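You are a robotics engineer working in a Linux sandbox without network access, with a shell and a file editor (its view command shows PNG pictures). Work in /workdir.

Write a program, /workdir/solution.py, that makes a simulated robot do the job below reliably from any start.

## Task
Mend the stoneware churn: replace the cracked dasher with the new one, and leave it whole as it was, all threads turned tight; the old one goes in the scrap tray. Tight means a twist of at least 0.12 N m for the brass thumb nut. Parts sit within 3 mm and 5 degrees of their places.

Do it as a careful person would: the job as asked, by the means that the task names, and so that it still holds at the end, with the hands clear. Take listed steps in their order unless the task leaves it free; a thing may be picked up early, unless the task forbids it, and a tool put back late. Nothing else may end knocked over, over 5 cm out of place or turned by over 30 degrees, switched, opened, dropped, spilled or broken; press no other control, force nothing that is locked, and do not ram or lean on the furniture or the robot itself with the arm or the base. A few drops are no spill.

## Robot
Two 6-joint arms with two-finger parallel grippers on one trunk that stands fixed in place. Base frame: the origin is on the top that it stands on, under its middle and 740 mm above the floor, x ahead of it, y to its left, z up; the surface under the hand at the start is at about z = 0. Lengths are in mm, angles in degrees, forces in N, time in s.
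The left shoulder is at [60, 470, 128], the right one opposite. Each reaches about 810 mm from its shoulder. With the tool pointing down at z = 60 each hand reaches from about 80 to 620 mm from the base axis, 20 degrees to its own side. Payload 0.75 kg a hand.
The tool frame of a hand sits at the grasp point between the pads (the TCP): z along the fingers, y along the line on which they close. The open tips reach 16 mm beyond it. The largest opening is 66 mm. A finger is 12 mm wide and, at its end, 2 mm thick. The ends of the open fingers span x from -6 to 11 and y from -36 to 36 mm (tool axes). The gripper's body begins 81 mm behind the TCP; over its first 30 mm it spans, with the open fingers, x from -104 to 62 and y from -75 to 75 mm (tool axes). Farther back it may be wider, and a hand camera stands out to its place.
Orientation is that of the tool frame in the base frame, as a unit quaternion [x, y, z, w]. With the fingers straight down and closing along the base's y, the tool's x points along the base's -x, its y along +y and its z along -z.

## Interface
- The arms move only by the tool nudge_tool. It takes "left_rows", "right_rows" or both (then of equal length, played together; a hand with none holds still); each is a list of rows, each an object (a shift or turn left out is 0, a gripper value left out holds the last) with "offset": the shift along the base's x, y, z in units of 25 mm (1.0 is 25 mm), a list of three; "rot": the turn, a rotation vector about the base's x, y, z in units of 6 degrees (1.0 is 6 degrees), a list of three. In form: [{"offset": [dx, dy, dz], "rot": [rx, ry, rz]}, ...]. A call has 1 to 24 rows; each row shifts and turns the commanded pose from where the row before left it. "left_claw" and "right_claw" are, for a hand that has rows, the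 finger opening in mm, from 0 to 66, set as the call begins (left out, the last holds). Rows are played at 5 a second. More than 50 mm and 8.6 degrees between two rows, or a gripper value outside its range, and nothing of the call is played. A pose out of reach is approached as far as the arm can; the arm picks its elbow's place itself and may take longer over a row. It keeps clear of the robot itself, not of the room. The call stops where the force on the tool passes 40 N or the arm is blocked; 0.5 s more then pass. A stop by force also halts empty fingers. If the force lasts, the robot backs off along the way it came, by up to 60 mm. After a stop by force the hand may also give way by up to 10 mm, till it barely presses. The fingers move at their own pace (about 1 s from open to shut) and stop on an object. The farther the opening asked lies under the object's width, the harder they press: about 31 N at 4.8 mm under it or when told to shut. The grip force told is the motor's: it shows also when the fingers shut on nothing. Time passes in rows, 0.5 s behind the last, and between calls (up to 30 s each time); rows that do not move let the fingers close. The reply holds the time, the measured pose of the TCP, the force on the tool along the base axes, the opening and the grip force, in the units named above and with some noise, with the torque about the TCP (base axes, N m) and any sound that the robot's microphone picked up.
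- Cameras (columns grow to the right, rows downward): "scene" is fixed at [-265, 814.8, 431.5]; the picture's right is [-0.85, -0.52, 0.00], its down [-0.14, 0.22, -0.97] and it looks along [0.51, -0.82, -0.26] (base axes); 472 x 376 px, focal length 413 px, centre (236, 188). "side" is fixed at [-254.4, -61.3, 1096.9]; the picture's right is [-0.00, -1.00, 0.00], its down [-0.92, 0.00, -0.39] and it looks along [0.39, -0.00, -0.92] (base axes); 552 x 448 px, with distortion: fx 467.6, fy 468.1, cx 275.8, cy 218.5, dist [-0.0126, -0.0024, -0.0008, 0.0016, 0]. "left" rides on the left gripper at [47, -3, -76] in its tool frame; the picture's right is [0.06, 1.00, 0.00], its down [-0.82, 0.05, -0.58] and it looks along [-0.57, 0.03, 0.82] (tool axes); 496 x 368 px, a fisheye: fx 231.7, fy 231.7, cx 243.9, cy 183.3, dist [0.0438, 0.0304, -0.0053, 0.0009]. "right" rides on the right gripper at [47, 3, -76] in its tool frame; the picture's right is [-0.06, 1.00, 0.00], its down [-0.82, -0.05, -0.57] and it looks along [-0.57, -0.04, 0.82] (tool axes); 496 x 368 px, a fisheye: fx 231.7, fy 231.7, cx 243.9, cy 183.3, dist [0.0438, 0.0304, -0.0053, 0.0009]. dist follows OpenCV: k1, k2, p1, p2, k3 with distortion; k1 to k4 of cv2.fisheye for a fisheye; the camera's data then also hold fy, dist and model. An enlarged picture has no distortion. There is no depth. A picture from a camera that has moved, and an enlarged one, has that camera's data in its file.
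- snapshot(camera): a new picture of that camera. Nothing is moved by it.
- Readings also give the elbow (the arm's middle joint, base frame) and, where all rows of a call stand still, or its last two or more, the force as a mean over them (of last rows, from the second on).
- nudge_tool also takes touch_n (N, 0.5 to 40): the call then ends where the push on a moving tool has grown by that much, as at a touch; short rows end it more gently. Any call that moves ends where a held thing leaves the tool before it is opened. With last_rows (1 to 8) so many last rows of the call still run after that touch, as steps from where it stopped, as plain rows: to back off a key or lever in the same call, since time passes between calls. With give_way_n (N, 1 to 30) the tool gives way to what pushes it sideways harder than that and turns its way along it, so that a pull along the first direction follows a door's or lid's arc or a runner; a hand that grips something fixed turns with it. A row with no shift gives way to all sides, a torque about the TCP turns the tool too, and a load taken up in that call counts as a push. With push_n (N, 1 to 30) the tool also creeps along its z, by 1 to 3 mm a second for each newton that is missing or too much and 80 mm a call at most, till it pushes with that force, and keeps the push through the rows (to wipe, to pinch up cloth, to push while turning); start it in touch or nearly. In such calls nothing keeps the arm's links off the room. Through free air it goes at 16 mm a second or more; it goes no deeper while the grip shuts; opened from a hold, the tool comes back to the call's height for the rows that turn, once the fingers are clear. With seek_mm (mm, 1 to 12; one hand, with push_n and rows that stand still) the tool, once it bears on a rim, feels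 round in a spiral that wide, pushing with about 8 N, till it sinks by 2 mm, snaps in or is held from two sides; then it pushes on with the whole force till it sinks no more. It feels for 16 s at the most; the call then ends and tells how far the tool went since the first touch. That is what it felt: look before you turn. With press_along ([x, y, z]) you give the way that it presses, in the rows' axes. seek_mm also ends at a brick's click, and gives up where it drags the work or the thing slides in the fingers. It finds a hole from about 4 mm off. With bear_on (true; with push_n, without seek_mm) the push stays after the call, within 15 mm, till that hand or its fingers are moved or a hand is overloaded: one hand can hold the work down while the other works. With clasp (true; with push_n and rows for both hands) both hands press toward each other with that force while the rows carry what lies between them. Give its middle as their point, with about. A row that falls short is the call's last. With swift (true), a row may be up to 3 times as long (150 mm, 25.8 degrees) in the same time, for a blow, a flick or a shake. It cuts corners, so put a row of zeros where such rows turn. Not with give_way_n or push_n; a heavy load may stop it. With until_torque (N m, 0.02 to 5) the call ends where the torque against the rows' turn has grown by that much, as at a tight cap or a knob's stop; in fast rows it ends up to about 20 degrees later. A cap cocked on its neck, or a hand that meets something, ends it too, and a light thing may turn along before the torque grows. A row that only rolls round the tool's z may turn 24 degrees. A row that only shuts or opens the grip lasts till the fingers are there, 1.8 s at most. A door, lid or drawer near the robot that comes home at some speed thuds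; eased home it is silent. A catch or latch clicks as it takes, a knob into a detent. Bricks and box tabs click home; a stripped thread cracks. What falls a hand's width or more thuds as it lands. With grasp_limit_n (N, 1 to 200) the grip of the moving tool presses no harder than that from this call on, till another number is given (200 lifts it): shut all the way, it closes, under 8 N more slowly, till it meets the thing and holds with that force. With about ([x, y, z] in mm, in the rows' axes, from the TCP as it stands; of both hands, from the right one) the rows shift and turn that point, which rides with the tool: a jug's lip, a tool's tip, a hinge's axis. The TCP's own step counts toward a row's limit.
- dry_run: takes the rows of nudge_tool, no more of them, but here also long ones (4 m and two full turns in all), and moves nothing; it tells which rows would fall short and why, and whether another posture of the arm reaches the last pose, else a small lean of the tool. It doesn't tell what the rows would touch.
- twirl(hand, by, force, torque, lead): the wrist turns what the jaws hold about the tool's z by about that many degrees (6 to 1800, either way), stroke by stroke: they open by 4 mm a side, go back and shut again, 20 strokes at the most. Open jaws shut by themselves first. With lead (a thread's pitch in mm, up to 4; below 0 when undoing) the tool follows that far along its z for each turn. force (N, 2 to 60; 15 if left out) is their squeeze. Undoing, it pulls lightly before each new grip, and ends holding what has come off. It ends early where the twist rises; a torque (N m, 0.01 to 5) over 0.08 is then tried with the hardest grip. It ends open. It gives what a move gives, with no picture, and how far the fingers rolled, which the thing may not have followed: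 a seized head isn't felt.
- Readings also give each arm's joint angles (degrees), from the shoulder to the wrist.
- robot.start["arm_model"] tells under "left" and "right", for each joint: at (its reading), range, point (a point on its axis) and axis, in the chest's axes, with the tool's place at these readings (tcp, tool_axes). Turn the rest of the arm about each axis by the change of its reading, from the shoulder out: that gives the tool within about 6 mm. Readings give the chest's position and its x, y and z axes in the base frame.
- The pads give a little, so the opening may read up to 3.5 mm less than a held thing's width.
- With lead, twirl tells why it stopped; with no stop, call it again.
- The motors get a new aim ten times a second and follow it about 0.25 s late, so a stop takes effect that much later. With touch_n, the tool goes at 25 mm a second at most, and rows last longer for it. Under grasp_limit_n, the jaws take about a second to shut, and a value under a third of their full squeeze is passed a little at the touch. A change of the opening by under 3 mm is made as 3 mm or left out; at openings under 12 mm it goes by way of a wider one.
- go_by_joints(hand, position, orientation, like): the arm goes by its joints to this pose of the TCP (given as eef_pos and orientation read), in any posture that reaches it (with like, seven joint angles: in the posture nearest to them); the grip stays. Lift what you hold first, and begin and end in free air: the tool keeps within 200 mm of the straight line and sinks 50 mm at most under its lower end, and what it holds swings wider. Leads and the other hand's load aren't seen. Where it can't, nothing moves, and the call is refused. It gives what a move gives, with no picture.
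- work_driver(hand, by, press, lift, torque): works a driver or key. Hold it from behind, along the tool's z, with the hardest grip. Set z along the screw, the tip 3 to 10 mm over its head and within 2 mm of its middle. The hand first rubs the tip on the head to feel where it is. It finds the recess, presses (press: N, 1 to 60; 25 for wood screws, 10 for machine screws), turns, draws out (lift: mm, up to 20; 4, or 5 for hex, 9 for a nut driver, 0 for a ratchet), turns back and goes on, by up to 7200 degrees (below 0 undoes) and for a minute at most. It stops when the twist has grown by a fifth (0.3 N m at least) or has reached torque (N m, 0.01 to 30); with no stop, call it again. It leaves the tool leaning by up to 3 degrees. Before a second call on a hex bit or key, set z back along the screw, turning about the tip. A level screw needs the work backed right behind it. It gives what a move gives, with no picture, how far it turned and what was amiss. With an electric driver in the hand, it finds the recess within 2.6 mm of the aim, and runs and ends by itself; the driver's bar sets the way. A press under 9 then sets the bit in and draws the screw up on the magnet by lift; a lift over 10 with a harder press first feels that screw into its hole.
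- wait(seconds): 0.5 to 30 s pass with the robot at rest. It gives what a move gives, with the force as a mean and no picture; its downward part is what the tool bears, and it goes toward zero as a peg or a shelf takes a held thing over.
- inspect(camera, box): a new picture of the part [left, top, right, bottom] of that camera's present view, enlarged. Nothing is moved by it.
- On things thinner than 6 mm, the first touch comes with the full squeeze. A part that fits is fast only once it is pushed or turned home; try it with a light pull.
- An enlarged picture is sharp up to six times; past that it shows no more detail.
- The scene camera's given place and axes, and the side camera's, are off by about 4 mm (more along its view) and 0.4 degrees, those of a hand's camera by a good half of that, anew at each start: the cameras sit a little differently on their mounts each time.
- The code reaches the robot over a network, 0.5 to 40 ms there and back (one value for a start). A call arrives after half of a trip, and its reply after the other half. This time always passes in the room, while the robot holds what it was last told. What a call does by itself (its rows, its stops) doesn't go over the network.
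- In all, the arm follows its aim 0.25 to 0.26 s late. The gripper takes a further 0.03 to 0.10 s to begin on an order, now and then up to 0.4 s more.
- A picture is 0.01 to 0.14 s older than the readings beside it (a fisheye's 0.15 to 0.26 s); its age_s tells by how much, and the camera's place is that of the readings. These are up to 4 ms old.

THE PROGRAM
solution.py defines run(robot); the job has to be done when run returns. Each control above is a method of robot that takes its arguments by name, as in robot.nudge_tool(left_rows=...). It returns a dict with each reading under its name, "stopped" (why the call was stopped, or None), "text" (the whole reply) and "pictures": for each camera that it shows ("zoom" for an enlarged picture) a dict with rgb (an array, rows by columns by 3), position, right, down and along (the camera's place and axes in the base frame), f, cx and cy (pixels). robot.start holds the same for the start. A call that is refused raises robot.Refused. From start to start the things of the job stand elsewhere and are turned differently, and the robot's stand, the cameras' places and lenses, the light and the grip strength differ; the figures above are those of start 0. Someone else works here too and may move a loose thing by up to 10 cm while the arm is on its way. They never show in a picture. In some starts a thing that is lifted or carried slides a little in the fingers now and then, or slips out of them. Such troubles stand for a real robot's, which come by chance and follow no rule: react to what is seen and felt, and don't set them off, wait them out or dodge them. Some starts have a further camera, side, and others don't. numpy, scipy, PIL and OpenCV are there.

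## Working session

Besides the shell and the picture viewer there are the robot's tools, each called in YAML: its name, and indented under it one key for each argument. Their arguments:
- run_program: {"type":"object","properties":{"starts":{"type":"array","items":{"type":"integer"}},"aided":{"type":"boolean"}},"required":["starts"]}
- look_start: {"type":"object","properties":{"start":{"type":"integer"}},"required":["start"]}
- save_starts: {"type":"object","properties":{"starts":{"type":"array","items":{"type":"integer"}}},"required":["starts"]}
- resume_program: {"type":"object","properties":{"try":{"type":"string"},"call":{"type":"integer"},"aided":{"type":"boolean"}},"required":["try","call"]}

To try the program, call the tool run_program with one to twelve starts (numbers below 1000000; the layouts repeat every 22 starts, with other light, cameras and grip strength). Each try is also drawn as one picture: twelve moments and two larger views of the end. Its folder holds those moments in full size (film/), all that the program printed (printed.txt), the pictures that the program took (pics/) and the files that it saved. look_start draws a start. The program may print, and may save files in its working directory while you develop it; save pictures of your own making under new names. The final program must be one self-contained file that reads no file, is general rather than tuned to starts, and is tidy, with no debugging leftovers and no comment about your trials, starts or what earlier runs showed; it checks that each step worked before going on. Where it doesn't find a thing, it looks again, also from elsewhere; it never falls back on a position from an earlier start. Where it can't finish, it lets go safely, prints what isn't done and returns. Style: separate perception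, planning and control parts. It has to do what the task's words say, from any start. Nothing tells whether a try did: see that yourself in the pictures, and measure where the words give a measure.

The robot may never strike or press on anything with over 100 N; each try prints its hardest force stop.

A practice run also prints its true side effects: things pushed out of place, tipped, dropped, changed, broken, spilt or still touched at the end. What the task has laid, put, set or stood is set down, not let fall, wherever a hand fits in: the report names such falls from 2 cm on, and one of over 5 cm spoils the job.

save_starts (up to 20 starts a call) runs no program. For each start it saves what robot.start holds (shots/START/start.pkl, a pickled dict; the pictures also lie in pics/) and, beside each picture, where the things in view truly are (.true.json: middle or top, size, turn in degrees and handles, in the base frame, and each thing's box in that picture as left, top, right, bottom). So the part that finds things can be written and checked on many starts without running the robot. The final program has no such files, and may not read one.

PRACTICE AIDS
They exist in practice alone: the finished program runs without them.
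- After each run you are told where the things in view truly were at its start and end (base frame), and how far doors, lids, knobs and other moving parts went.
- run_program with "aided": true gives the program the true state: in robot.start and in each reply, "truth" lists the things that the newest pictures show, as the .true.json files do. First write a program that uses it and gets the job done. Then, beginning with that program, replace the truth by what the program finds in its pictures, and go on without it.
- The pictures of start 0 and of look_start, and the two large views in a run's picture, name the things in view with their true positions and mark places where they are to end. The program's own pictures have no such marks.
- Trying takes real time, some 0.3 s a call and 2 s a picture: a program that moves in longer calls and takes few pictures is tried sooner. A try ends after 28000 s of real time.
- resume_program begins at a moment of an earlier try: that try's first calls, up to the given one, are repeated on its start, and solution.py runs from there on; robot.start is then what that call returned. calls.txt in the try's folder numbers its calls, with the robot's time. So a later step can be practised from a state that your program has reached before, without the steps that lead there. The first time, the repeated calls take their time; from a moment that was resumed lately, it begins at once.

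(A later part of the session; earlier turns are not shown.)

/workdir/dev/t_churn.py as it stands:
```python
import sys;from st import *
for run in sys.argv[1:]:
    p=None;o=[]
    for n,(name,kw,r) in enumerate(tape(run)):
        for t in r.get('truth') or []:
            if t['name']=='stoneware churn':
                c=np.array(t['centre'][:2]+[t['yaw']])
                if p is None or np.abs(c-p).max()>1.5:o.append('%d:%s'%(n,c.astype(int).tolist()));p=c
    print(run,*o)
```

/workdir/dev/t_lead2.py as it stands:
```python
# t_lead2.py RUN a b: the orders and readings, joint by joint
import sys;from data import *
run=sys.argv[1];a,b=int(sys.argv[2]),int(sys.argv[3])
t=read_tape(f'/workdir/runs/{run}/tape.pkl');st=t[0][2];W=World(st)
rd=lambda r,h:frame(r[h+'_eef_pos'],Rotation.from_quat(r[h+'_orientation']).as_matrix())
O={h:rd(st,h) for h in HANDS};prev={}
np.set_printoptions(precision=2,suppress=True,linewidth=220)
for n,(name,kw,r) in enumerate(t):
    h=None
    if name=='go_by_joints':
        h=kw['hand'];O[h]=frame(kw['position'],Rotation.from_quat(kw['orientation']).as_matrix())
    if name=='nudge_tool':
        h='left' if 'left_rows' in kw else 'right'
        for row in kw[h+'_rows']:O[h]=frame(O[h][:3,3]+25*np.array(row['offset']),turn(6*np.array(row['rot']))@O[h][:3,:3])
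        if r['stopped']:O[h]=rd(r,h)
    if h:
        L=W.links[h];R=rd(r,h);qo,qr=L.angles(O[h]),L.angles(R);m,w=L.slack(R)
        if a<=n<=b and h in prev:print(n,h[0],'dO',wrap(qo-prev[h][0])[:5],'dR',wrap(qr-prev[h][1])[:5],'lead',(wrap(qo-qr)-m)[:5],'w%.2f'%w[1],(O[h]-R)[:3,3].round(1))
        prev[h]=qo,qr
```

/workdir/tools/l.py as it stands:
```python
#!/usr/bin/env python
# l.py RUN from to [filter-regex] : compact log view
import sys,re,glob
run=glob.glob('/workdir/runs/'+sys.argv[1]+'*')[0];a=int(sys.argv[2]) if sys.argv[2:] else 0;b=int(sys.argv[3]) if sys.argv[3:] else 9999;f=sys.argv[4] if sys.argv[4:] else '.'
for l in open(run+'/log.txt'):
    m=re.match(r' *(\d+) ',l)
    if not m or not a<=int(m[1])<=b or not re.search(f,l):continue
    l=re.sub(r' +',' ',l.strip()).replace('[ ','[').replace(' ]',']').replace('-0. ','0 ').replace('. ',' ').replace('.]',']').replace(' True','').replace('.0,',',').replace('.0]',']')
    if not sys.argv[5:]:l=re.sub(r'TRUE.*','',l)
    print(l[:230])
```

```bash
cd /workdir; for r in 021_start5 022_start31 022_start37 023_start23 023_start26; do echo == $r; awk '/> fit_on .* lid/{f=1} /> let_go .* lid/{f=0} f' runs/$r/log.txt | grep -v "#\|regard\|travel" | sed -E 's/ +/ /g; s/<.*> //; s/\[ /[/g; s/\. / /g' | awk '{printf "%s | ", $0} END{print ""}' | sed -E 's/ [lr] / /g; s/\[[^]]*\] gap/g/g; s/ lag / l/g; s/ push / p/g' | cut -c1-1100; done
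```

```text
== 021_start5
 284 > fit_on left lid |  290  s4.1 g -0.9 [0.2 -0.9] l0.0 p-6 |  291  s0.0 g 56.5 [-0.3 -1.5] l0.4 p-8 |  292  s0.0 g 56.2 [-1 0.5] l0.1 p-10 |  293  s0.0 g 56.4 [1 0.1] l0.3 p-11 |  294  s0.0 g 56.6 [-0.5 -0.5] l0.5 p-9 |  295  s0.0 g 56.8 [-0.1 -0.3] l0.6 p-8 |  296  s3.0 g 17.0 [-0.2 0.2] l0.0 p-4 |  297  s3.0 g 12.6 [0.3 -1.1] l0.0 p-3 |  298  s3.0 g 10.0 [-0 -1.4] l0.4 p-4 |  299  s3.0 g 5.9 [-0.1 -0.5] l0.0 p-5 |  300  s3.0 g 5.0 [-0.6 0.1] l2.1 p-3 |  301  s3.0 g 1.2 [1.3 -0.1] l0.0 p-4 |  302  s16.0 g 22.6 [0.3 0.7] l7.4 p7 |  303  wiggle F [-3 6 -2] Tz 0.04 op 44.0  |  304  s5.9 g 2.5 [-0.3 -1.5] l0.0 p-2 |  305  s2.0 g 0.1 [0.6 -1.9] l0.0 p-2 |  306  s3.0 g 6.9 [0.7 -1.9] l0.0 p-2 |  307  s3.0 g 4.2 [0.5 -1.6] l0.3 p-2 |  308  s3.0 g 3.8 [0.4 -1.5] l2.9 p9 | 
== 022_start31
 238 > fit_on left lid |  244  s3.7 g -6.2 [-1.7 -1.2] l0.0 p-3 |  245  s0.0 g 50.6 [-1.5 2.9] l0.0 p-2 |  246  s0.0 g 48.0 [1.7 -1.9] l0.0 p-4 |  247  s0.0 g 46.9 [-0.4 -0.4] l0.0 p-6 |  248  s3.0 g 6.0 [-0.8 0.1] l0.0 p-3 |  249  s3.0 g 1.9 [-0.3 0 ] l0.0 p-2 |  250  s2.0 g -5.3 [1.4 -0 ] l0.0 p-4 |  251  s14.8 g 23.5 [0.8 0.3] l13.6 p5 |  252  wiggle F [3 -10 8] Tz 0.02 op 45.4  |  253  s14.0 g 21.1 [0.6 1.9] l25.2 p12 |  254  wiggle F [-3 1 14] Tz -0.04 op 45.4  |  255  wiggle F [-1 4 -1] Tz -0.01 op 45.4  |  256  s4.9 g -0.1 [-0 0.5] l0.0 p-3 |  257  s3.0 g 6.9 [0.1 0.5] l0.0 p-2 |  258  s3.0 g 4.2 [0.1 0.6] l0.0 p-0 |  259  s3.0 g 2.7 [-0.4 0.8] l1.5 p2 |  260  s2.2 g 2.1 [-0.6 0.9] l3.1 p8 | 
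== 022_start37
 299 > fit_on right lid |  305  s5.0 g 1.7 [0.5 0.2] l0.0 p-2 |  306  s2.0 g -1.1 [-0.5 0.9] l0.0 p-2 |  307  s0.0 g 54.8 [-0.8 -0.6] l0.0 p-1 |  308  s0.0 g 54.6 [1.3 0.4] l0.0 p-6 |  309  s0.0 g 54.2 [-0.5 -0.2] l0.0 p-4 |  310  s3.0 g 16.3 [0.3 -0.8] l1.1 p-3 |  311  s3.0 g 12.8 [-0.4 0.8] l0.0 p-2 |  312  s3.0 g 9.7 [0.9 -0.9] l0.0 p-2 |  313  s3.0 g 7.2 [0.3 0.1] l0.5 p-3 |  314  s3.0 g 3.9 [-1 0.5] l0.0 p-1 |  315  s3.0 g -0.1 [-0.3 0.8] l0.0 p-2 |  316  s16.0 g 15.2 [1 -0.] l0.0 p0 |  317  s9.1 g 4.3 [-0 1.] l0.0 p-3 |  318  s3.8 g -0.9 [0.2 0.2] l0.0 p-2 |  319  s3.0 g 6.5 [0.6 -0.4] l0.4 p-2 |  320  s3.0 g 3.5 [-0.3 0.2] l0.0 p-2 |  321  s3.0 g 2.9 [-0.4 -0.2] l2.4 p10 | 
== 023_start23
 481 > fit_on left lid |  487  s5.0 g 4.7 [0 -0.4] l1.1 p-3 |  488  s4.2 g 0.7 [0.1 -0.3] l0.0 p-4 |  489  s3.0 g 35.3 [0.3 0.2] l0.5 p-3 |  490  s3.0 g 32.1 [-0.6 -0.2] l0.0 p-4 |  491  s3.0 g 29.7 [-0.1 -0.6] l0.6 p-3 |  492  s3.0 g 26.9 [0.4 0.5] l0.0 p-4 |  493  s3.0 g 23.3 [-0.4 0 ] l0.0 p-4 |  494  s3.0 g 21.4 [-0.1 0.1] l1.1 p-4 |  495  s3.0 g 19.0 [0 -0.3] l1.7 p-5 |  496  s3.0 g 16.8 [-0.1 0.1] l2.5 p-4 |  497  s3.0 g 14.2 [0 0.3] l2.9 p-3 |  498  s3.0 g 11.5 [0.1 -0 ] l3.2 p-4 |  499  s3.0 g 9.1 [0.2 0.1] l3.8 p-4 |  500  s3.0 g 8.5 [0.1 0.4] l6.2 p2 |  501  stir F [6 -12 1] Tz -0.03 op 44.0  |  502  s3.0 g 4.1 [0.1 -0.7] l5.8 p-3 |  503  s3.0 g -0.7 [0.4 0.2] l0.0 p-3 |  504  s8.0 g 3.7 [0.4 -0.1] l0.0 p-2 |  505  s3.2 g -1.0 [0 0.7] l0.0 p-2 |  506  s3.0 g 5.9 [-0.2 -0.3] l0.0 p-1 |  507  s3.0 g 4.0 [-0.2 0.2] l1.1 p0 |  508  s3.0 g 3.5 [-0.3 0.4] l3.6 p12 | 
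== 023_start26
 462 > fit_on right lid |  468  s5.0 g 3.2 [0.2 0 ] l0.9 p-12 |  469  s2.7 g 1.3 [-0.3 0.3] l1.7 p-3 |  470  s3.0 g 35.4 [-0.5 -0.4] l0.0 p-3 |  471  s3.0 g 27.9 [-0.1 0.9] l0.0 p-3 |  472  s3.0 g 24.0 [0.1 0.4] l0.0 p-2 |  473  s3.0 g 20.9 [0.1 0.2] l0.0 p-3 |  474  s3.0 g 18.8 [0.5 -0.3] l0.9 p-2 |  475  s3.0 g 14.9 [-0.6 -0 ] l0.0 p-3 |  476  s3.0 g 12.2 [-0.6 -0 ] l0.0 p-4 |  477  s3.0 g 8.2 [-0.5 0.4] l0.0 p-3 |  478  s3.0 g 6.9 [1 0.] l1.7 p-3 |  479  s3.0 g 1.4 [-0.3 0.7] l0.0 p-4 |  480  s9.2 g 6.2 [-0.5 0.6] l0.0 p-4 |  481  s5.0 g 1.4 [-0.4 0.6] l0.0 p-3 |  482  s3.0 g 7.7 [0.1 0.3] l0.0 p-2 |  483  s3.0 g 4.4 [0.2 0.4] l0.0 p-1 |  484  s3.0 g 3.6 [0.2 0.1] l2.2 p10 | 
```

```bash
cd /workdir; python tools/l.py 024_start27 848 945 . 1| sed -E 's/TRUE\([0-9]+\)/T/; s/ yaw .*//; s/ tilt.*//' | cut -c1-170 | grep -v "> regrip\|> wind_up"
```

```text
848  l s3.0 <[251.9 19.7 166.8]|-141 t5.7> [8 -15 7] gap 3.6 [-0.4 0.5] lag 5.8 push 1
849  l s3.0 <[251.9 19.7 166.8]|-141 t5.8> [9 -17 8] gap 3.6 [-0.4 0.5] lag 8.8 push 2
850  l s3.0 <[251.8 19.7 166.6]|-141 t5.6> [3 -8 12] gap 3.4 [-0.4 0.5] lag 11.6 push 6
850 > let_go left nut
851  l relax <[251.8 19.7 166.7]|-141 t5.6> F [1 -2 -1] Tz -0.02 op 25.4
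852  l let_go <[255.2 26.1 227]|-142 t5.5> F [-7 12 -7] Tz 0.00 op 40.3
853 # observe churn m 0.88 s 0.88 <[250.6 18.5 -0]|-106 t0.1> d [-0.2 0.2 0 0 0 0.1] T [252, 17] z[0, 153]
854 # measure nut m 0.93 s 1.00 <[250 17.9 148]|-151 t0.1> d [0 0.5 0 -0.1 0 -0] off <[0.9 -0.4 148]|-45 t0.1> T [252, 17] z[148, 160]
854 > take_hold left nut <[250.1 18.2 167]|-97 t0.0>
854 > regard left churn <[250.1 18.2 222]|-97 t0.0> 40
855  l travel <[249.8 18.5 219.6]|-98 t0.4> F [-6 14 -6] Tz -0.03 op 40.3
856 # observe churn m 0.91 s 0.80 <[250.6 18.4 -0]|-106 t0.1> d [0 0 0 0 0 -0.1] T [252, 17] z[0, 153]
856 < regard sight
857 # measure nut m 0.87 s 1.00 <[250 17.9 148.1]|-151 t0.2> d [0 0 0.1 0 -0.1 0] off <[0.9 -0.4 148.1]|-45 t0.2> T [252, 17] z[148, 160]
858  l s25.0 <[250.1 17.3 191.4]|-97 t0.6> [7 -17 5] gap 24.3 [0 0.9] lag 0.0 push -1
859  l s14.6 <[249.9 17.8 177.2]|-97 t0.4> [8 -17 4] gap 10.1 [0.2 0.4] lag 0.0 push -2
860  l s6.1 <[251.5 17.8 171.4]|-97 t0.7> [7 -16 3] gap 4.3 [-1.4 0.4] lag 0.0 push -3
861  l s3.8 <[250.7 17 167.5]|-97 t0.4> [7 -14 3] gap 0.5 [-0.6 1.1] lag 0.0 push -2
862  l s0.0 <[250.3 17.5 166.7]|-97 t0.3> [6 -15 2] gap -0.3 [-0.2 0.6] lag 0.0 push -4
863  l relax <[249.9 17.2 165.5]|-97 t0.3> F [3 -7 2] Tz -0.01 op 25.7
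864  l roll <[249.9 17.6 164.8]|-36 t0.3> F [0 1 1] Tz 0.07 op 25.7
865  l roll <[249.9 17.8 165.5]|-101 t0.4> F [0 1 -2] Tz -0.03 op 39.9
866 # observe churn m 0.86 s 0.64 <[250.5 18.3 -0]|-106 t0.1> d [0.2 0 0 0 0 -0.1] T [252, 17] z[0, 153]
866 # measure nut m 0.82 s 1.00 <[250 17.8 147]|-106 t0.3> d [-0.1 0 -0.2 -0.2 -0.1 0] off <[0.8 -0.5 147]|0 t0.2> T [252, 17] z[147, 159]
867  l relax <[250 17.8 165.3]|-101 t0.4> F [2 -6 1] Tz 0.00 op 25.7
868  l roll <[249.6 18 164.6]|-40 t0.3> F [4 -6 2] Tz 0.05 op 25.7
869  l roll <[250.2 17.3 163.9]|-101 t0.4> F [4 -9 4] Tz -0.05 op 39.6
870 # observe churn m 0.66 s 0.65 <[250.7 18.3 -0]|-106 t0.1> d [-0.1 0.2 0 0 0 0.2] T [252, 17] z[0, 153]
870 # measure nut m 0.81 s 1.00 <[250.2 18 146]|-106 t0.3> d [-0.1 0 -0.2 -0.1 -0.2 0] off <[0.7 -0.5 146]|0 t0.2> T [252, 17] z[147, 159]
871  l s-0.0 <[250.2 18.7 163.8]|-97 t0.6> [0 2 -2] gap -1.1 [0 -0.4] lag 0.0 push -7
872  l relax <[250 18.9 163.9]|-97 t0.8> F [-3 6 0] Tz 0.06 op 25.7
873  l roll <[248.5 19.4 163.3]|-37 t0.9> F [-1 0 4] Tz 0.08 op 25.7
874  l roll <[249.7 19.4 162]|-101 t0.8> F [-2 4 -4] Tz -0.02 op 39.6
875 # observe churn m 0.81 s 0.61 <[250 19.8 -0]|-107 t0.1> d [-1.2 -1 0 0 0 -0.9] T [252, 19] z[0, 153]
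875 # measure nut m 0.81 s 1.00 <[249.5 19.5 145.1]|-107 t0.3> d [-0.1 0 0 -0.2 -0.2 0] off <[0.6 -0.5 145.1]|0 t0.2> T [252, 19] z[146, 158]
876  l s-2.2 <[249.2 20.2 162.8]|-97 t1.0> [-3 4 -4] gap -1.3 [0.3 -0.3] lag 0.0 push -9
877  l relax <[249.6 20.3 162.9]|-97 t1.0> F [2 -5 1] Tz 0.03 op 25.7
878  l roll <[248.6 20.2 162.5]|-37 t1.1> F [4 -8 5] Tz 0.02 op 25.1
879  l roll <[249 19.8 162.1]|-101 t1.0> F [4 -10 4] Tz 0.01 op 40.3
880 # observe churn m 0.64 s 0.63 <[249.8 20.4 -0]|-107 t0.1> d [-0.6 -0.5 0 0 0 -0.3] T [251, 20] z[0, 153]
880 # measure nut m 0.91 s 1.00 <[249.2 20.4 144.3]|-107 t0.1> d [-0.2 -0.1 0 -0.1 0 -0] off <[0.3 -0.6 144.3]|0 t0.1> T [251, 20] z[145, 157]
881  l s-0.0 <[248.6 19.8 159.4]|-97 t0.9> [7 -17 2] gap -4.0 [0.7 1] lag 0.0 push -3
882  l s-4.0 <[248.2 21.5 163.1]|-97 t1.2> [0 -2 -5] gap -0.2 [1.1 -0.7] lag 0.0 push -11
883  l s-0.0 <[250.2 20.5 165.1]|-97 t0.4> [7 -16 4] gap 1.8 [-1 0.2] lag 2.0 push -2
884  l s1.8 <[249.6 21.3 162.5]|-97 t0.4> [7 -15 3] gap -0.8 [-0.4 -0.5] lag 0.0 push -2
885  l relax <[249.2 21.4 162.4]|-97 t0.4> F [-2 6 0] Tz -0.01 op 25.4
886  l roll <[247.9 23 161.9]|-36 t1.0> F [0 2 0] Tz 0.03 op 25.4
887  l roll <[249.4 21.3 162]|-101 t0.3> F [0 -1 -1] Tz -0.01 op 40.3
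888 # observe churn m 0.93 s 0.61 <[250.3 22.6 -0]|-110 t0.1> d [-2.3 -0.1 0 0 0 -2.7] T [252, 23] z[0, 153]
888 # measure nut m 0.84 s 1.00 <[250 23 143.4]|-110 t0.1> d [-0.4 0.1 -0.1 0 -0.1 -0] off <[0 -0.5 143.4]|0 t0.1> T [252, 23] z[144, 156]
889  l s-0.0 <[250.4 23.8 160.5]|-97 t0.8> [4 -8 2] gap -1.9 [-0.3 -0.5] lag 0.0 push -4
890  l s-1.9 <[250.4 24.7 160.9]|-96 t1.2> [-2 5 -5] gap -1.5 [-0.4 -1.4] lag 0.0 push -10
891  l s-1.5 <[249.8 21.8 164.4]|-97 t0.3> [-4 6 -4] gap 2.1 [0.2 1.5] lag 0.0 push -9
892  l s2.1 <[250.3 23.2 160.8]|-97 t0.7> [4 -10 3] gap -1.6 [-0.2 0.1] lag 0.0 push -2
893  l s-1.6 <[250 24.2 161]|-97 t1.0> [-3 5 -4] gap -1.4 [0 -0.9] lag 0.0 push -10
894  l relax <[250 24.6 161.6]|-97 t1.1> F [1 0 0] Tz 0.00 op 25.4
896  l roll <[246.2 25.2 161.1]|-37 t1.6> F [0 -5 9] Tz 0.08 op 25.4
897  l roll <[250 23.9 160.6]|-101 t0.9> F [1 -4 1] Tz -0.03 op 40.3
898 # observe churn m 0.94 s 0.56 <[248.5 24.6 -0]|-111 t0.1> d [-1.2 -2.4 0 0 0 -1.3] T [250, 25] z[0, 153]
898 # measure nut m 0.83 s 1.00 <[247.9 24.9 142.5]|-111 t0.1> d [0.2 -0.2 -0.1 0 0 -0] off <[0.2 -0.7 142.5]|-0 t0.0> T [250, 25] z[143, 155]
899  l s-0.0 <[248.5 25 156.3]|-97 t0.8> [6 -16 3] gap -5.1 [-0.6 0.1] lag 0.0 push -3
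900  l s-5.1 <[247.3 25.7 159.5]|-97 t0.7> [4 -4 -4] gap -1.9 [0.6 -0.5] lag 0.0 push -9
901  l s-1.9 <[248.5 26.7 162.9]|-97 t0.8> [0 0 -5] gap 1.4 [-0.6 -1.5] lag 0.0 push -11
902  l s0.0 <[249.1 23.8 164]|-97 t0.2> [3 -6 -2] gap 2.5 [-1.1 1.4] lag 1.1 push -8
903  l s2.5 <[247.1 24.9 160.7]|-97 t0.4> [4 -10 0] gap -0.8 [0.9 0.3] lag 0.0 push -6
904  l relax <[248.1 25.5 160.1]|-97 t0.4> F [0 2 0] Tz 0.05 op 25.4
906  l roll <[245.2 26.5 159.5]|-37 t1.1> F [-2 1 0] Tz 0.07 op 25.4
907  l roll <[246.6 24.9 159.6]|-101 t0.5> F [1 -4 1] Tz -0.07 op 40.3
908 # observe churn m 0.88 s 0.54 <[246.7 26.2 -0]|-113 t0.1> d [-0.8 -2.2 0 0 0 -1.5] T [248, 26] z[0, 153]
908 # measure nut m 0.87 s 1.00 <[246 26.1 142.3]|-113 t0.6> d [0.4 0.1 0.3 -0.1 -0.5 -0] off <[0.6 -0.7 142.3]|0 t0.5> T [248, 26] z[142, 154]
909  l s-0.0 <[246.5 27.2 158.4]|-97 t0.9> [5 -8 1] gap -2.9 [-0.5 -0.7] lag 0.0 push -4
910  l s-2.9 <[246.1 27.9 158.3]|-97 t1.3> [-1 4 -5] gap -3.0 [0 -1.4] lag 0.0 push -10
911  l s-3.0 <[245.3 26.9 159]|-98 t1.0> [0 1 -3] gap -2.4 [0.7 -0.5] lag 0.0 push -8
912  l s-2.4 <[246.7 25.3 160.2]|-97 t0.6> [0 1 -4] gap -1.1 [-0.7 1.2] lag 0.0 push -10
913  l s-0.0 <[247.1 27.2 157.3]|-97 t0.9> [7 -14 3] gap -4.0 [-1.1 -0.7] lag 0.0 push -3
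914  l relax <[246.9 28.2 156.4]|-97 t1.1> F [-2 5 0] Tz -0.01 op 29.0
914 ! regrip_nut Trouble("the fingers don't hold the nut")
914 ! tighten_nut Trouble("the fingers don't hold the nut")
914 > recover nut
914 > withdraw left
915  l relax <[247.7 27.9 155.8]|-97 t1.0> F [1 0 -2] Tz 0.00 op 44.9
916  l s25.0 <[247.2 28.6 179.1]|-98 t1.3> [-3 6 -5] gap 46.8 [0.4 -1.2] lag 0.0 push -4
917  l s25.0 <[247.9 26.5 206.4]|-98 t0.4> [-6 13 -6] gap 19.5 [-0.3 0.5] lag 0.0 push -3
918  l s11.7 <[247.2 27.4 218]|-97 t0.6> [-6 14 -7] gap 7.9 [0.3 -0.6] lag 0.0 push -2
918 > locate nut
918 > find_on_churn nut
918 > regard left churn <[246.9 26.4 215]|113 t0.0> 66
919  l travel <[246.3 25.4 206.4]|113 t0.8> F [0 2 0] Tz 0.02 op 66.0
920 # observe churn m 0.87 s 0.83 <[246.7 26.5 -0]|-113 t0.1> d [-0.2 -0.1 0 0 0 -0.1] T [248, 26] z[0, 153]
920 < regard sight
920 # find_on_churn nut m 0.85 s 0.97 <[246.8 26.2 143.2]|-113 t2.1> T [248, 26] z[142, 154]
921 # measure nut m 0.94 s 0.97 <[246.4 25.8 142.3]|-113 t1.2> d [0.5 -0.2 -0.9 -0.2 -0.8 -0] off <[0.9 -0.1 142.3]|0 t1.3> T [248, 26] z[142, 154]
921 < find_on_churn
921 > tighten_nut
921 > bring nut churn
921 > take_hold left nut <[246.3 26 161.3]|-97 t0.0>
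921 > regard left churn <[246.3 26 216.3]|-97 t0.0> 40
922  l travel <[246.2 25.5 211.9]|-98 t0.8> F [-4 8 -6] Tz -0.01 op 39.9
923 # observe churn m 0.70 s 0.77 <[246.6 26.5 -0]|-113 t0.1> d [0 -0.1 0 0 0 -0.1] T [248, 26] z[0, 153]
923 < regard sight
924 # measure nut m 0.92 s 1.00 <[246.1 26.3 141.6]|-113 t0.4> d [-0.2 -0.4 -0.7 -0.2 -0.8 0] off <[0.6 -0.5 141.6]|-0 t0.5> T [248, 26] z[142, 154]
925  l s25.0 <[247.3 26.4 185.1]|-97 t1.1> [7 -16 4] gap 24.5 [-1.2 0.2] lag 0.0 push -2
926  l s14.7 <[246 26.7 170.8]|-97 t0.6> [8 -14 3] gap 10.1 [0.1 -0.2] lag 0.0 push -3
927  l s6.1 <[245.4 27.2 164.4]|-97 t0.3> [7 -15 2] gap 3.7 [0.7 -0.7] lag 0.0 push -3
928  l s3.2 <[246.7 27 159]|-97 t0.5> [7 -15 2] gap -1.7 [-0.7 -0.5] lag 0.0 push -4
929  l relax <[245.8 26.8 158.7]|-98 t0.4> F [0 1 0] Tz -0.01 op 25.4
930  l roll <[246.4 26.3 158.5]|-170 t0.4> F [1 -3 2] Tz -0.23 op 25.1 stopped in row 10 (left hand): the torque grew by the amount asked; the commanded pose is now the m
931  l pause <[246.4 26.3 158.5]|-170 t0.4> F [1 -4 2] Tz -0.19 op 25.1
932  l roll <[246.3 26.3 158.5]|-170 t0.5> F [0 1 0] Tz 0.18 op 25.1
933  l pause <[246.3 26.3 158.5]|-170 t0.5> F [-1 0 0] Tz 0.21 op 25.1
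934  l roll <[246.3 26.2 158.5]|-172 t0.4> F [-2 1 0] Tz 0.31 op 25.1
935  l pause <[246.3 26.2 158.5]|-172 t0.4> F [-2 3 0] Tz 0.26 op 25.1
935 < wind_up
935 > let_go left nut
936  l relax <[246.2 26.8 158.7]|-172 t0.3> F [-2 6 -12] Tz -0.14 op 25.1
937  l let_go <[245.7 27.5 228.8]|-171 t1.2> F [-6 13 -7] Tz 0.03 op 40.3
938 # observe churn m 0.77 s 0.80 <[246.7 26.7 -0]|-113 t0.1> d [-0.2 0 0 0 0 0.3] T [248, 27] z[0, 153]
939 # measure nut m 0.88 s 0.98 <[246.1 26.4 142]|-113 t0.3> d [0 0 0 0 -0.2 0] off <[0.6 -0.5 142]|-0 t0.2> T [248, 27] z[142, 154]
939 < attempt
939 > attempt look_over None
939 > look_over
939 > regard left churn <[246.3 26.2 216]|113 t0.0> 50
941  l travel <[248.2 28.3 221.8]|113 t0.9> F [1 -3 5] Tz 0.01 op 50.2
942 # observe churn m 0.88 s 0.84 <[246.6 26.9 -0]|-112 t0.1> d [-0.2 -0.2 0 0 0 0.2] T [248, 27] z[0, 153]
942 < regard sight
943 # measure crank False m 0.72 s 0.54 <[245.9 26.8 130.2]|-113 t6.8> d [0 0 0 0 0 0] off <[0.5 -0.7 130.2]|-0 t6.9> T [232, 6] z[126, 172]
943 ! look_over Trouble("the crank doesn't show where it should")
943 > recover None
943 > withdraw left
944  l relax <[247.9 28.3 221.4]|113 t0.8> F [2 -5 4] Tz 0.06 op 50.2
945  l s25.0 <[247.1 31.2 244.5]|113 t0.6> [-6 14 -7] gap 46.9 [0.7 -2.7] lag 0.0 push -3
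```

```bash
cd /workdir/dev; export OMP_NUM_THREADS=1 OPENBLAS_NUM_THREADS=1; python t_lead2.py 024_start27 877 914 | cut -c1-150; python t_churn.py 021_start5 022_start31 022_start37 023_start23 023_start26 | cut -c1-700
```

```text
877 l dO [-0.26  0.08  0.42  0.37 -0.24] dR [ 0.05  0.01 -0.04  0.    0.03] lead [-0.05 -0.02  0.07 -0.   -0.04] w1.36 [-0.5  0.1 13. ]
878 l dO [ 0.   -0.    0.16 -0.   -0.15] dR [-0.1   0.07 -0.04 -0.03  0.13] lead [ 0.05 -0.09  0.26  0.03 -0.33] w1.36 [ 0.5  0.2 12.6]
879 l dO [ 0.  0.  0.  0. -0.] dR [-0.04 -0.03  0.13  0.15 -0.29] lead [ 0.09 -0.06  0.13 -0.12 -0.04] w1.36 [ 0.1  0.6 13. ]
881 l dO [ 0.27 -1.25  0.78 -0.35 -0.66] dR [ 0.04 -0.07  0.63 -0.23 -0.57] lead [ 0.31 -1.25  0.29 -0.25 -0.13] w1.36 [ 1.   2.3 22.3]
882 l dO [ 0.12 -0.32 -0.83 -0.02  0.77] dR [ 0.04 -0.13 -0.51 -0.01  0.99] lead [ 0.4  -1.45 -0.03 -0.26 -0.35] w1.36 [ 2.2  1.2 25.7]
883 l dO [ 0.09 -0.21  0.69 -0.01 -0.68] dR [ 0.25 -0.36  0.2  -0.17 -0.74] lead [ 0.23 -1.3   0.46 -0.1  -0.29] w1.36 [ 0.7  2.5 21.8]
884 l dO [-0.    0.    0.34 -0.34 -0.18] dR [-0.02 -0.11  0.67 -0.04 -0.45] lead [ 0.25 -1.2   0.13 -0.41 -0.02] w1.36 [ 0.   1.8 22.6]
885 l dO [-0.26  1.2  -0.13  0.41  0.01] dR [-0.05 -0.07  0.13  0.   -0.06] lead [ 0.04  0.07 -0.13 -0.    0.06] w1.36 [ 0.4  0.  13.1]
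886 l dO [ 0.   -0.    0.15 -0.   -0.15] dR [-0.12  0.05  0.02  0.13  0.55] lead [ 0.16  0.02  0.   -0.13 -0.65] w1.36 [ 1.7 -1.6 12.9]
887 l dO [-0.  0.  0.  0.  0.] dR [ 0.15 -0.04  0.03 -0.14 -0.67] lead [ 0.01  0.06 -0.03  0.01  0.02] w1.36 [ 0.1  0.1 12.7]
889 l dO [ 0.25 -0.16  0.59  0.44  0.55] dR [ 0.17 -0.03  0.37  0.18  0.26] lead [ 0.09 -0.07  0.19  0.27  0.31] w1.36 [ 0.8  2.4 12.4]
890 l dO [ 0.   -0.02 -0.84 -0.63  0.25] dR [-0.02  0.04 -0.12  0.15  0.37] lead [ 0.11 -0.12 -0.52 -0.5   0.19] w1.36 [-0.4 -1.2 16.8]
891 l dO [ 0.01 -0.04 -0.23 -0.27 -0.59] dR [-0.   -0.07 -0.58 -0.46 -0.11] lead [ 0.11 -0.1  -0.16 -0.31 -0.28] w1.36 [ 0.4 -1.2 14.8]
892 l dO [ 0.    0.01  0.86  0.73 -0.01] dR [ 0.01  0.03  0.65  0.24 -0.34] lead [ 0.11 -0.12  0.05  0.18  0.05] w1.36 [ 1.2  1.1 13.7]
893 l dO [-0.   -0.01 -0.65 -0.06  0.58] dR [ 0.02  0.05 -0.12 -0.    0.44] lead [ 0.09 -0.18 -0.48  0.13  0.19] w1.36 [ 1.4 -0.2 17. ]
894 l dO [-0.09  0.18  0.48 -0.13 -0.2 ] dR [-0.03 -0.06 -0.    0.11  0.1 ] lead [ 0.03  0.06  0.01 -0.11 -0.1 ] w1.36 [ 0.  -0.3 12.4]
895 l dO [ 0.   0.   0.1 -0.  -0.1] dR [-0.29 -0.05  0.14 -0.33 -0.61] lead [ 0.32  0.11 -0.03  0.22  0.42] w1.35 [ 2.7  2.6 12.1]
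896 l dO [ 0.    0.    0.06 -0.   -0.06] dR [-0.01  0.03 -0.    0.12  1.06] lead [ 0.33  0.08  0.03  0.1  -0.7 ] w1.36 [ 3.8 -0.9 12.1]
897 l dO [ 0. -0.  0.  0. -0.] dR [ 0.28  0.01  0.06  0.16 -0.83] lead [ 0.04  0.07 -0.03 -0.06  0.13] w1.36 [ 0.   0.4 12.5]
899 l dO [-0.   -1.55  1.22 -0.58 -0.8 ] dR [-0.   -0.31  1.29 -0.27 -0.89] lead [ 0.04 -1.17 -0.1  -0.36  0.23] w1.35 [-1.4  0.9 23.3]
900 l dO [-0.   -0.25 -0.8  -0.14  0.75] dR [-0.03 -0.44  0.1  -0.18  0.16] lead [ 0.07 -0.99 -1.   -0.33  0.81] w1.35 [-0.6  0.1 26.4]
901 l dO [-0.   -0.01 -0.35  0.64  0.14] dR [ 0.04 -0.04 -0.58  0.32  0.73] lead [ 0.03 -0.97 -0.76 -0.    0.22] w1.35 [ 0.5 -0.6 25. ]
902 l dO [ 0.   -0.    0.   -0.53 -0.84] dR [-0.03  0.05 -0.3  -0.1  -0.51] lead [ 0.06 -1.02 -0.46 -0.43 -0.11] w1.35 [-0.6 -1.1 24.1]
903 l dO [-0.    0.01  1.25 -0.15  0.01] dR [-0.02 -0.11  0.81 -0.36 -0.35] lead [ 0.07 -0.91 -0.01 -0.22  0.25] w1.35 [-0.8  1.5 20.5]
904 l dO [-0.07  0.91  0.03  0.22 -0.26] dR [ 0.15 -0.02  0.15 -0.   -0.12] lead [-0.14  0.02 -0.13  0.    0.11] w1.35 [-1.1 -0.5 13.3]
905 l dO [ 0.    0.    0.09 -0.   -0.09] dR [-0.32  0.03  0.04 -0.04 -0.01] lead [ 0.18 -0.01 -0.08  0.05  0.03] w1.35 [ 1.6  0.5 13.3]
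906 l dO [-0.    0.    0.06 -0.   -0.06] dR [ 0.01  0.08 -0.12  0.11  0.67] lead [ 0.16 -0.09  0.09 -0.06 -0.7 ] w1.35 [ 1.9 -1.4 13.1]
907 l dO [0. 0. 0. 0. 0.] dR [ 0.12 -0.07  0.1  -0.09 -0.66] lead [ 0.05 -0.03 -0.01  0.03 -0.04] w1.35 [ 0.5  0.1 13. ]
909 l dO [-0.02 -0.17  0.59  0.03  0.53] dR [ 0.01 -0.05  0.36  0.17  0.27] lead [ 0.02 -0.14  0.22 -0.11  0.22] w1.35 [-0.9  1.4 12.7]
910 l dO [-0.02 -0.15 -0.85 -0.26  0.24] dR [-0.02  0.1  -0.14 -0.    0.41] lead [ 0.01 -0.39 -0.49 -0.37  0.05] w1.35 [-0.6 -1.6 18.6]
911 l dO [-0.03 -0.22 -0.22 -0.1  -0.52] dR [-0.02 -0.11  0.06 -0.25 -0.26] lead [ 0.   -0.5  -0.77 -0.21 -0.2 ] w1.35 [ 0.5 -3.  21.1]
912 l dO [-0.01 -0.12 -0.25  0.58  0.07] dR [ 0.01  0.1  -0.41  0.15 -0.13] lead [-0.02 -0.72 -0.61  0.22 -0.  ] w1.35 [ 1.1 -1.1 22.1]
913 l dO [-0.03 -0.2   1.24  0.01  0.02] dR [-0.01 -0.04  0.63  0.36 -0.22] lead [-0.04 -0.87  0.   -0.13  0.24] w1.35 [-1.3  1.1 20. ]
914 l dO [ 0.04  0.87  0.01  0.13 -0.24] dR [-0.02 -0.11  0.34  0.07 -0.09] lead [ 0.02  0.1  -0.33 -0.07  0.09] w1.34 [ 0.3 -1.  13.6]
021_start5 0:[258, 7, -112] 56:[258, 9, -110] 83:[258, 11, -110] 430:[256, 12, -111] 438:[254, 13, -112] 443:[252, 14, -113]
022_start31 0:[215, 8, -101] 437:[216, 10, -100]
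022_start37 0:[197, -111, 103] 414:[195, -112, 102]
023_start23 0:[214, 99, -96] 65:[215, 101, -95]
023_start26 0:[189, -11, -119] 804:[189, -13, -119]
```

```bash
cd /workdir; python tools/l.py 024_start27 546 628 . 1| sed -E 's/TRUE\([0-9]+\)/T/' | cut -c1-175
```

```text
546  l travel <[255.5 7.5 183.2]|72 t0.6> F [-8 16 -7] Tz 0.05 op 33.7
547 # measure crank m 0.83 s 0.87 <[256 9.7 163.8]|-108 t0.7> d [0 0 0.2 -0.1 0 -0.1] off <[2.2 0 19.4]|180 t0.1> T [250, -15] z[164, 207] yaw -108.0 tilt 1
547 X slip [0 0 0.2 -0.1 0 -0.1]
548 # observe churn m 0.93 s 0.41 <[255.1 8.4 -0.1]|-112 t0.1> d [-0.2 -0.2 0 0 0 -0.1] T [257, 8] z[0, 153] yaw -112.0 tilt 0
549  l s5.0 <[255.3 6 175.9]|70 t0.5> [0 -1 4] gap 11.6 [0.2 -0] lag 0.0 push -2
550  l s5.0 <[255.2 6.2 169.7]|69 t0.7> [1 -2 5] gap 5.4 [0.4 -0.3] lag 0.0 push -1
551  l s4.9 <[255.8 5.8 163]|69 t0.6> [1 -4 4] gap -1.3 [-0.3 0.1] lag 0.0 push -2
552  l s3.0 <[255.7 5.8 160.3]|69 t0.6> [4 -6 11] gap 9.9 [-0.2 0.1] lag 0.0 push 5
553  l s3.0 <[255.5 5.7 160.1]|69 t0.2> [4 -10 16] gap 9.7 [0 0.3] lag 2.9 push 9
554  l s0.8 <[255.5 5.7 160.1]|70 t0.1> [-3 7 6] gap 9.8 [-0.1 0.4] lag 3.7 push -1 aim [-2.4 0]
555  l s0.8 <[254.5 5.6 160.2]|66 t0.3> [6 -12 15] gap 9.8 [0.8 0.5] lag 4.6 push 8 aim [2.2 -1]
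556  l s-1.2 <[256.1 5.5 160.3]|72 t0.1> [-9 22 -4] gap 10.0 [-0.6 0.5] lag 0.0 push -10 aim [-1.6 1.9]
557  l s0.8 <[255.6 6.7 160.1]|71 t0.5> [4 -10 11] gap 9.7 [-0.2 -0.8] lag 0.6 push 4 aim [0.7 -2.5]
558  l s0.8 <[255.6 5.5 159.9]|66 t0.4> [-1 2 9] gap 9.5 [-0.2 0.6] lag 1.1 push 3 aim [0.5 2.6]
559  l s0.8 <[256 6.8 160.2]|71 t0.3> [4 -8 11] gap 9.8 [-0.5 -0.9] lag 2.2 push 4 aim [-1.5 -2.2]
560  l s0.8 <[255.2 6.3 159.8]|72 t0.7> [5 -7 16] gap 9.4 [0.5 -0.2] lag 2.6 push 9 aim [2.4 1.4]
561  l s0.8 <[255.2 5.7 159.7]|65 t0.4> [1 -2 13] gap 9.4 [-0.1 0.5] lag 3.4 push 7 aim [-2.8 -0.2]
562  l s0.8 <[254.4 6.3 159.6]|70 t0.2> [6 -11 16] gap 9.2 [1 -0.2] lag 4.1 push 10 aim [2.7 -1]
563  l s-1.2 <[255.6 6 159.8]|73 t0.3> [-6 12 3] gap 9.4 [-0.1 0.1] lag 0.0 push -3 aim [-2.1 2.1]
564  l s0.8 <[255.2 7.6 159.7]|65 t0.5> [5 -14 16] gap 9.4 [-0.1 -1.7] lag 0.7 push 10 aim [1 -2.8]
565  l s0.8 <[255.4 6.2 159.1]|69 t0.2> [2 -2 14] gap 8.7 [0 -0.1] lag 0.9 push 7 aim [0.3 3]
566  l s0.8 <[255.4 7.8 159.4]|74 t0.4> [1 -5 10] gap 9.1 [0 -1.9] lag 2.0 push 3 aim [-1.6 -2.7]
567  l s0.8 <[254.3 5.8 159.3]|66 t0.6> [2 -2 16] gap 8.9 [1.1 0.4] lag 2.7 push 10 aim [2.6 1.8]
568  l s0.8 <[255.5 5.8 159.1]|67 t0.3> [-4 4 13] gap 8.7 [-0.3 0.4] lag 3.3 push 6 aim [-3.2 -0.6]
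569  l s0.8 <[254.4 7.5 159.1]|75 t0.5> [4 -6 11] gap 8.7 [1.3 -1.5] lag 4.1 push 4 aim [3.2 -0.9]
570  l s-1.2 <[255.3 5.7 153.3]|67 t0.0> [-1 0 5] gap 3.0 [0 0.4] lag 0.0 push -1 aim [-2.6 2.2]
571  l s2.5 <[255.4 5.6 150.8]|69 t0.1> [-1 0 5] gap 0.5 [0 0.4] lag 0.0 push -1
571 X trial crank [1 0.2] calls 551 571 20 gap 2.5
572  l relax <[255.3 6 150.7]|69 t0.2> F [-2 6 -4] Tz 0.01 op 33.7
573  l s5.0 <[254.2 7 152.8]|69 t0.7> [-4 5 -6] gap 33.6 [1.2 -0.9] lag 2.9 push -3
574  l s5.0 <[255.5 6.7 158.6]|70 t0.3> [-3 7 -6] gap 27.8 [-0.2 -0.6] lag 0.0 push -3
575  l s5.0 <[255.9 6 165.7]|70 t0.2> [-2 7 -5] gap 20.7 [-0.5 0.1] lag 0.0 push -4
576  l s5.0 <[253.8 7.1 170]|70 t0.6> [-3 8 -6] gap 16.4 [1.5 -1] lag 0.7 push -3
577  l s5.0 <[255.8 6 176.5]|70 t0.2> [-4 10 -6] gap 9.8 [-0.5 0.1] lag 0.0 push -3
578  l travel <[253.8 6.4 188.5]|71 t0.3> F [-4 10 -6] Tz -0.03 op 33.7
579 # measure crank m 0.83 s 0.86 <[254.1 7.7 169.9]|-109 t6.3> d [0.8 -0.1 0.8 -0.7 -6 -0.5] off <[1.5 -0.1 18.6]|-180 t6.0> T [249, -14] z[168, 219] yaw -109.0 tilt 6
579 X slip [0.8 -0.1 0.8 -0.7 -6 -0.5]
580 # observe churn m 0.91 s 0.42 <[255.2 8.4 -0.1]|-112 t0.1> d [0 0.1 0 0 0 0.1] T [257, 8] z[0, 153] yaw -112.0 tilt 0
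581  l s5.0 <[252.8 6.3 184]|74 t5.2> [-7 16 -7] gap 20.7 [1.4 -0.3] lag 0.8 push -12
582  l s5.0 <[254.8 5.3 176.7]|74 t5.8> [-1 4 1] gap 13.4 [-0.7 0.6] lag 0.0 push -4
583  l s5.0 <[253.6 5.7 165.1]|74 t6.0> [3 -8 4] gap 1.8 [0.6 0] lag 0.0 push -1
584  l s2.0 <[254.3 5.2 161.9]|74 t6.1> [4 -8 4] gap -1.4 [-0.2 0.5] lag 0.0 push -1
585  l s0.0 <[254.6 5.4 161.8]|74 t6.1> [2 -4 2] gap 14.5 [-0.5 0.3] lag 0.0 push -4
586  l s0.0 <[253.4 6.6 161.7]|74 t6.4> [-1 4 -2] gap 14.5 [0.8 -1] lag 0.0 push -7
587  l s0.0 <[254.6 5.4 161.4]|74 t6.2> [0 -1 1] gap 14.1 [-0.6 0.3] lag 0.0 push -4
588  l s0.0 <[254.2 5.3 161.1]|74 t6.2> [3 -7 3] gap 13.8 [-0.1 0.4] lag 0.0 push -3
589  l s0.0 <[254.1 5.3 160.9]|74 t6.2> [2 -6 2] gap 13.6 [0 0.4] lag 0.0 push -4
590  l s3.0 <[254.3 5.6 158.9]|74 t6.2> [4 -12 10] gap 9.6 [-0.2 0.1] lag 1.0 push 4
591  l s3.0 <[254.2 5.6 158.9]|74 t6.0> [5 -12 14] gap 9.6 [-0.1 0.2] lag 4.0 push 8
592  l s0.8 <[254.2 5.4 158.8]|74 t6.1> [3 -11 14] gap 9.5 [-0.3 0.5] lag 4.7 push 8 aim [-2.4 0]
593  l s-1.2 <[253.1 6.3 158.8]|71 t6.3> [4 -9 8] gap 9.6 [0.8 -0.6] lag 0.0 push 3 aim [2.2 -1]
594  l s0.8 <[253.8 4.4 159.1]|77 t5.8> [-7 15 -4] gap 9.8 [0.3 1.4] lag 1.0 push -10 aim [-1.6 1.9]
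595  l s0.8 <[254 6.2 158.3]|76 t6.4> [6 -16 13] gap 9.1 [0.1 -0.5] lag 1.1 push 8 aim [0.7 -2.5]
596  l s0.8 <[253.6 5.1 151.8]|70 t6.4> [1 -5 4] gap 2.6 [0.2 0.7] lag 0.0 push -2 aim [0.5 2.6]
597  l s2.1 <[253.1 5.6 151.3]|74 t6.2> [-4 8 -1] gap 2.1 [0.9 0.1] lag 1.6 push -7
598  l s2.0 <[253.9 5.6 148.1]|74 t6.3> [-1 -3 4] gap -1.1 [0.1 0.1] lag 0.0 push -1
598 X trial crank [0.1 1] calls 589 598 9 gap 0.9
599  l relax <[253.9 5.5 147.7]|74 t6.3> F [1 -5 0] Tz 0.03 op 33.7
600  l s5.0 <[253.3 5.8 150.4]|74 t6.5> [-1 -1 -4] gap 34.9 [0.8 -0] lag 2.4 push -5
601  l s5.0 <[253.6 6.2 155.7]|74 t6.7> [-3 7 -7] gap 29.6 [0.5 -0.4] lag 0.0 push -2
602  l s5.0 <[254.5 6.4 164]|74 t6.6> [-5 9 -5] gap 21.3 [-0.5 -0.6] lag 0.0 push -4
603  l s5.0 <[252.7 6.5 169.1]|74 t6.3> [-4 10 -6] gap 16.1 [1.3 -0.7] lag 0.0 push -4
604  l s5.0 <[254.2 6.4 177.1]|74 t6.3> [-5 12 -5] gap 8.1 [-0.1 -0.6] lag 0.0 push -4
605  l travel <[253.4 6.2 186]|72 t6.1> F [-7 16 -7] Tz 0.02 op 33.7
606 # measure crank m 0.85 s 0.89 <[254.3 8.6 167.9]|-108 t5.5> d [0.8 0.1 0.2 1 -5.6 -0.3] off <[0.7 -0.1 18.3]|-180 t11.5> T [249, -14] z[167, 216] yaw -108.0 tilt 5
606 X slip [0.8 0.1 0.2 1 -5.6 -0.3]
607 # observe churn m 0.85 s 0.60 <[255.2 8.5 -0.1]|-112 t0.1> d [-0.1 -0.1 0 0 0 0.1] T [257, 8] z[0, 153] yaw -112.0 tilt 0
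608  l s5.0 <[253.6 6 180.5]|73 t10.7> [-7 20 -7] gap 17.7 [-0.5 -1.3] lag 0.0 push -13
609  l s5.0 <[251.8 4.5 170.8]|72 t11.3> [1 -3 4] gap 8.1 [1.2 0] lag 0.0 push -1
610  l s5.0 <[252.4 4.6 159.6]|72 t12.0> [2 -4 4] gap -3.1 [0.5 -0.3] lag 0.0 push -1
611  l s0.0 <[253.6 3.5 158.5]|72 t11.7> [-5 14 -4] gap 11.8 [-0.8 0.9] lag 0.0 push -9
612  l s0.0 <[252.4 3.2 158.2]|72 t11.7> [-6 16 -5] gap 11.5 [0.6 1.2] lag 0.0 push -11
613  l s0.0 <[253 4.3 158.1]|72 t12.1> [2 -6 6] gap 11.4 [-0.1 -0] lag 0.0 push 0
614  l s3.0 <[252.2 3.7 152.5]|72 t12.1> [1 -5 4] gap 3.8 [0.8 0.6] lag 0.0 push -2
615  l s3.0 <[252.6 3.5 146.8]|72 t12.2> [2 -6 3] gap -1.9 [0.3 0.7] lag 0.0 push -2
615 X trial crank [-0.9 0.4] calls 613 615 2 gap 0.1
616  l relax <[252.4 4.1 147.5]|72 t12.3> F [-5 12 -6] Tz -0.02 op 33.7
617  l s5.0 <[252.8 4.8 152.5]|72 t12.3> [0 -1 -1] gap 32.3 [0.1 -0.4] lag 0.0 push -8
618  l s5.0 <[253.2 4.7 156.9]|72 t12.3> [-3 8 -7] gap 27.9 [-0.2 -0.2] lag 0.6 push -2
619  l s5.0 <[253.1 4.7 171.5]|72 t11.7> [-6 19 -6] gap 13.2 [-0.1 -0.2] lag 0.0 push -3
620  l s5.0 <[252.7 4.7 177.8]|72 t11.5> [-7 19 -7] gap 7.0 [0.2 -0.2] lag 0.0 push -2
620 > regard left churn <[255.1 5.4 196.5]|72 t0.1>
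621  l travel <[93.4 57.6 195.6]|72 t0.1> F [2 -12 4] Tz 0.01 op 33.7
622 # observe churn False m 0.47 s 0.75 <[255.2 8.5 -0.1]|-112 t0.1> d [0 0 0 0 0 0] T [252, 17] z[0, 153] yaw -106.0 tilt 0
622 # observe churn m 0.76 s 0.76 <[250 18 -0]|-106 t0.0> d [-0.9 -0.2 0 0 0 -0.1] T [252, 17] z[0, 153] yaw -106.0 tilt 0
622 # find churn m 0.84 s 0.76 <[250 18 -0]|-106 t0.0> d [-6.9 -8.3 0.1 -0.1 -0.1 5.5] T [252, 17] z[0, 153] yaw -106.0 tilt 0
622 < regard sight
623 # measure new dasher m 0.90 s 0.77 <[248.8 17.2 30.3]|77 t0.2> d [-0.5 1.1 0.1 -0.1 -0.1 -1] off <[1.1 -0.9 30.4]|-177 t0.1> T [252, 17] z[30, 141] yaw 77.0 tilt 0
624  l travel <[249.1 14.8 182.2]|77 t11.8> F [-7 19 -7] Tz -0.01 op 33.7
625 # measure crank m 0.80 s 0.87 <[249.8 19 164.2]|-103 t0.5> d [0.1 -0.1 -0.2 -0.5 0 0.1] off <[0.5 -0.1 18.5]|-180 t11.5> T [247, -7] z[165, 208] yaw -103.0 tilt 1
625 X slip [0.1 -0.1 -0.2 -0.5 0 0.1]
626 # observe churn m 0.88 s 0.55 <[249.9 19 -0]|-106 t0.1> d [-1 -0.4 0 0 0 0.4] T [252, 17] z[0, 153] yaw -106.0 tilt 0
627  l s5.0 <[248.2 14 171.5]|75 t11.6> [7 -21 4] gap 8.5 [-0.9 -0.3] lag 0.0 push -2
628  l s5.0 <[245.3 13.1 163.2]|74 t11.6> [8 -21 4] gap 0.2 [2 0.6] lag 0.0 push -1
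```

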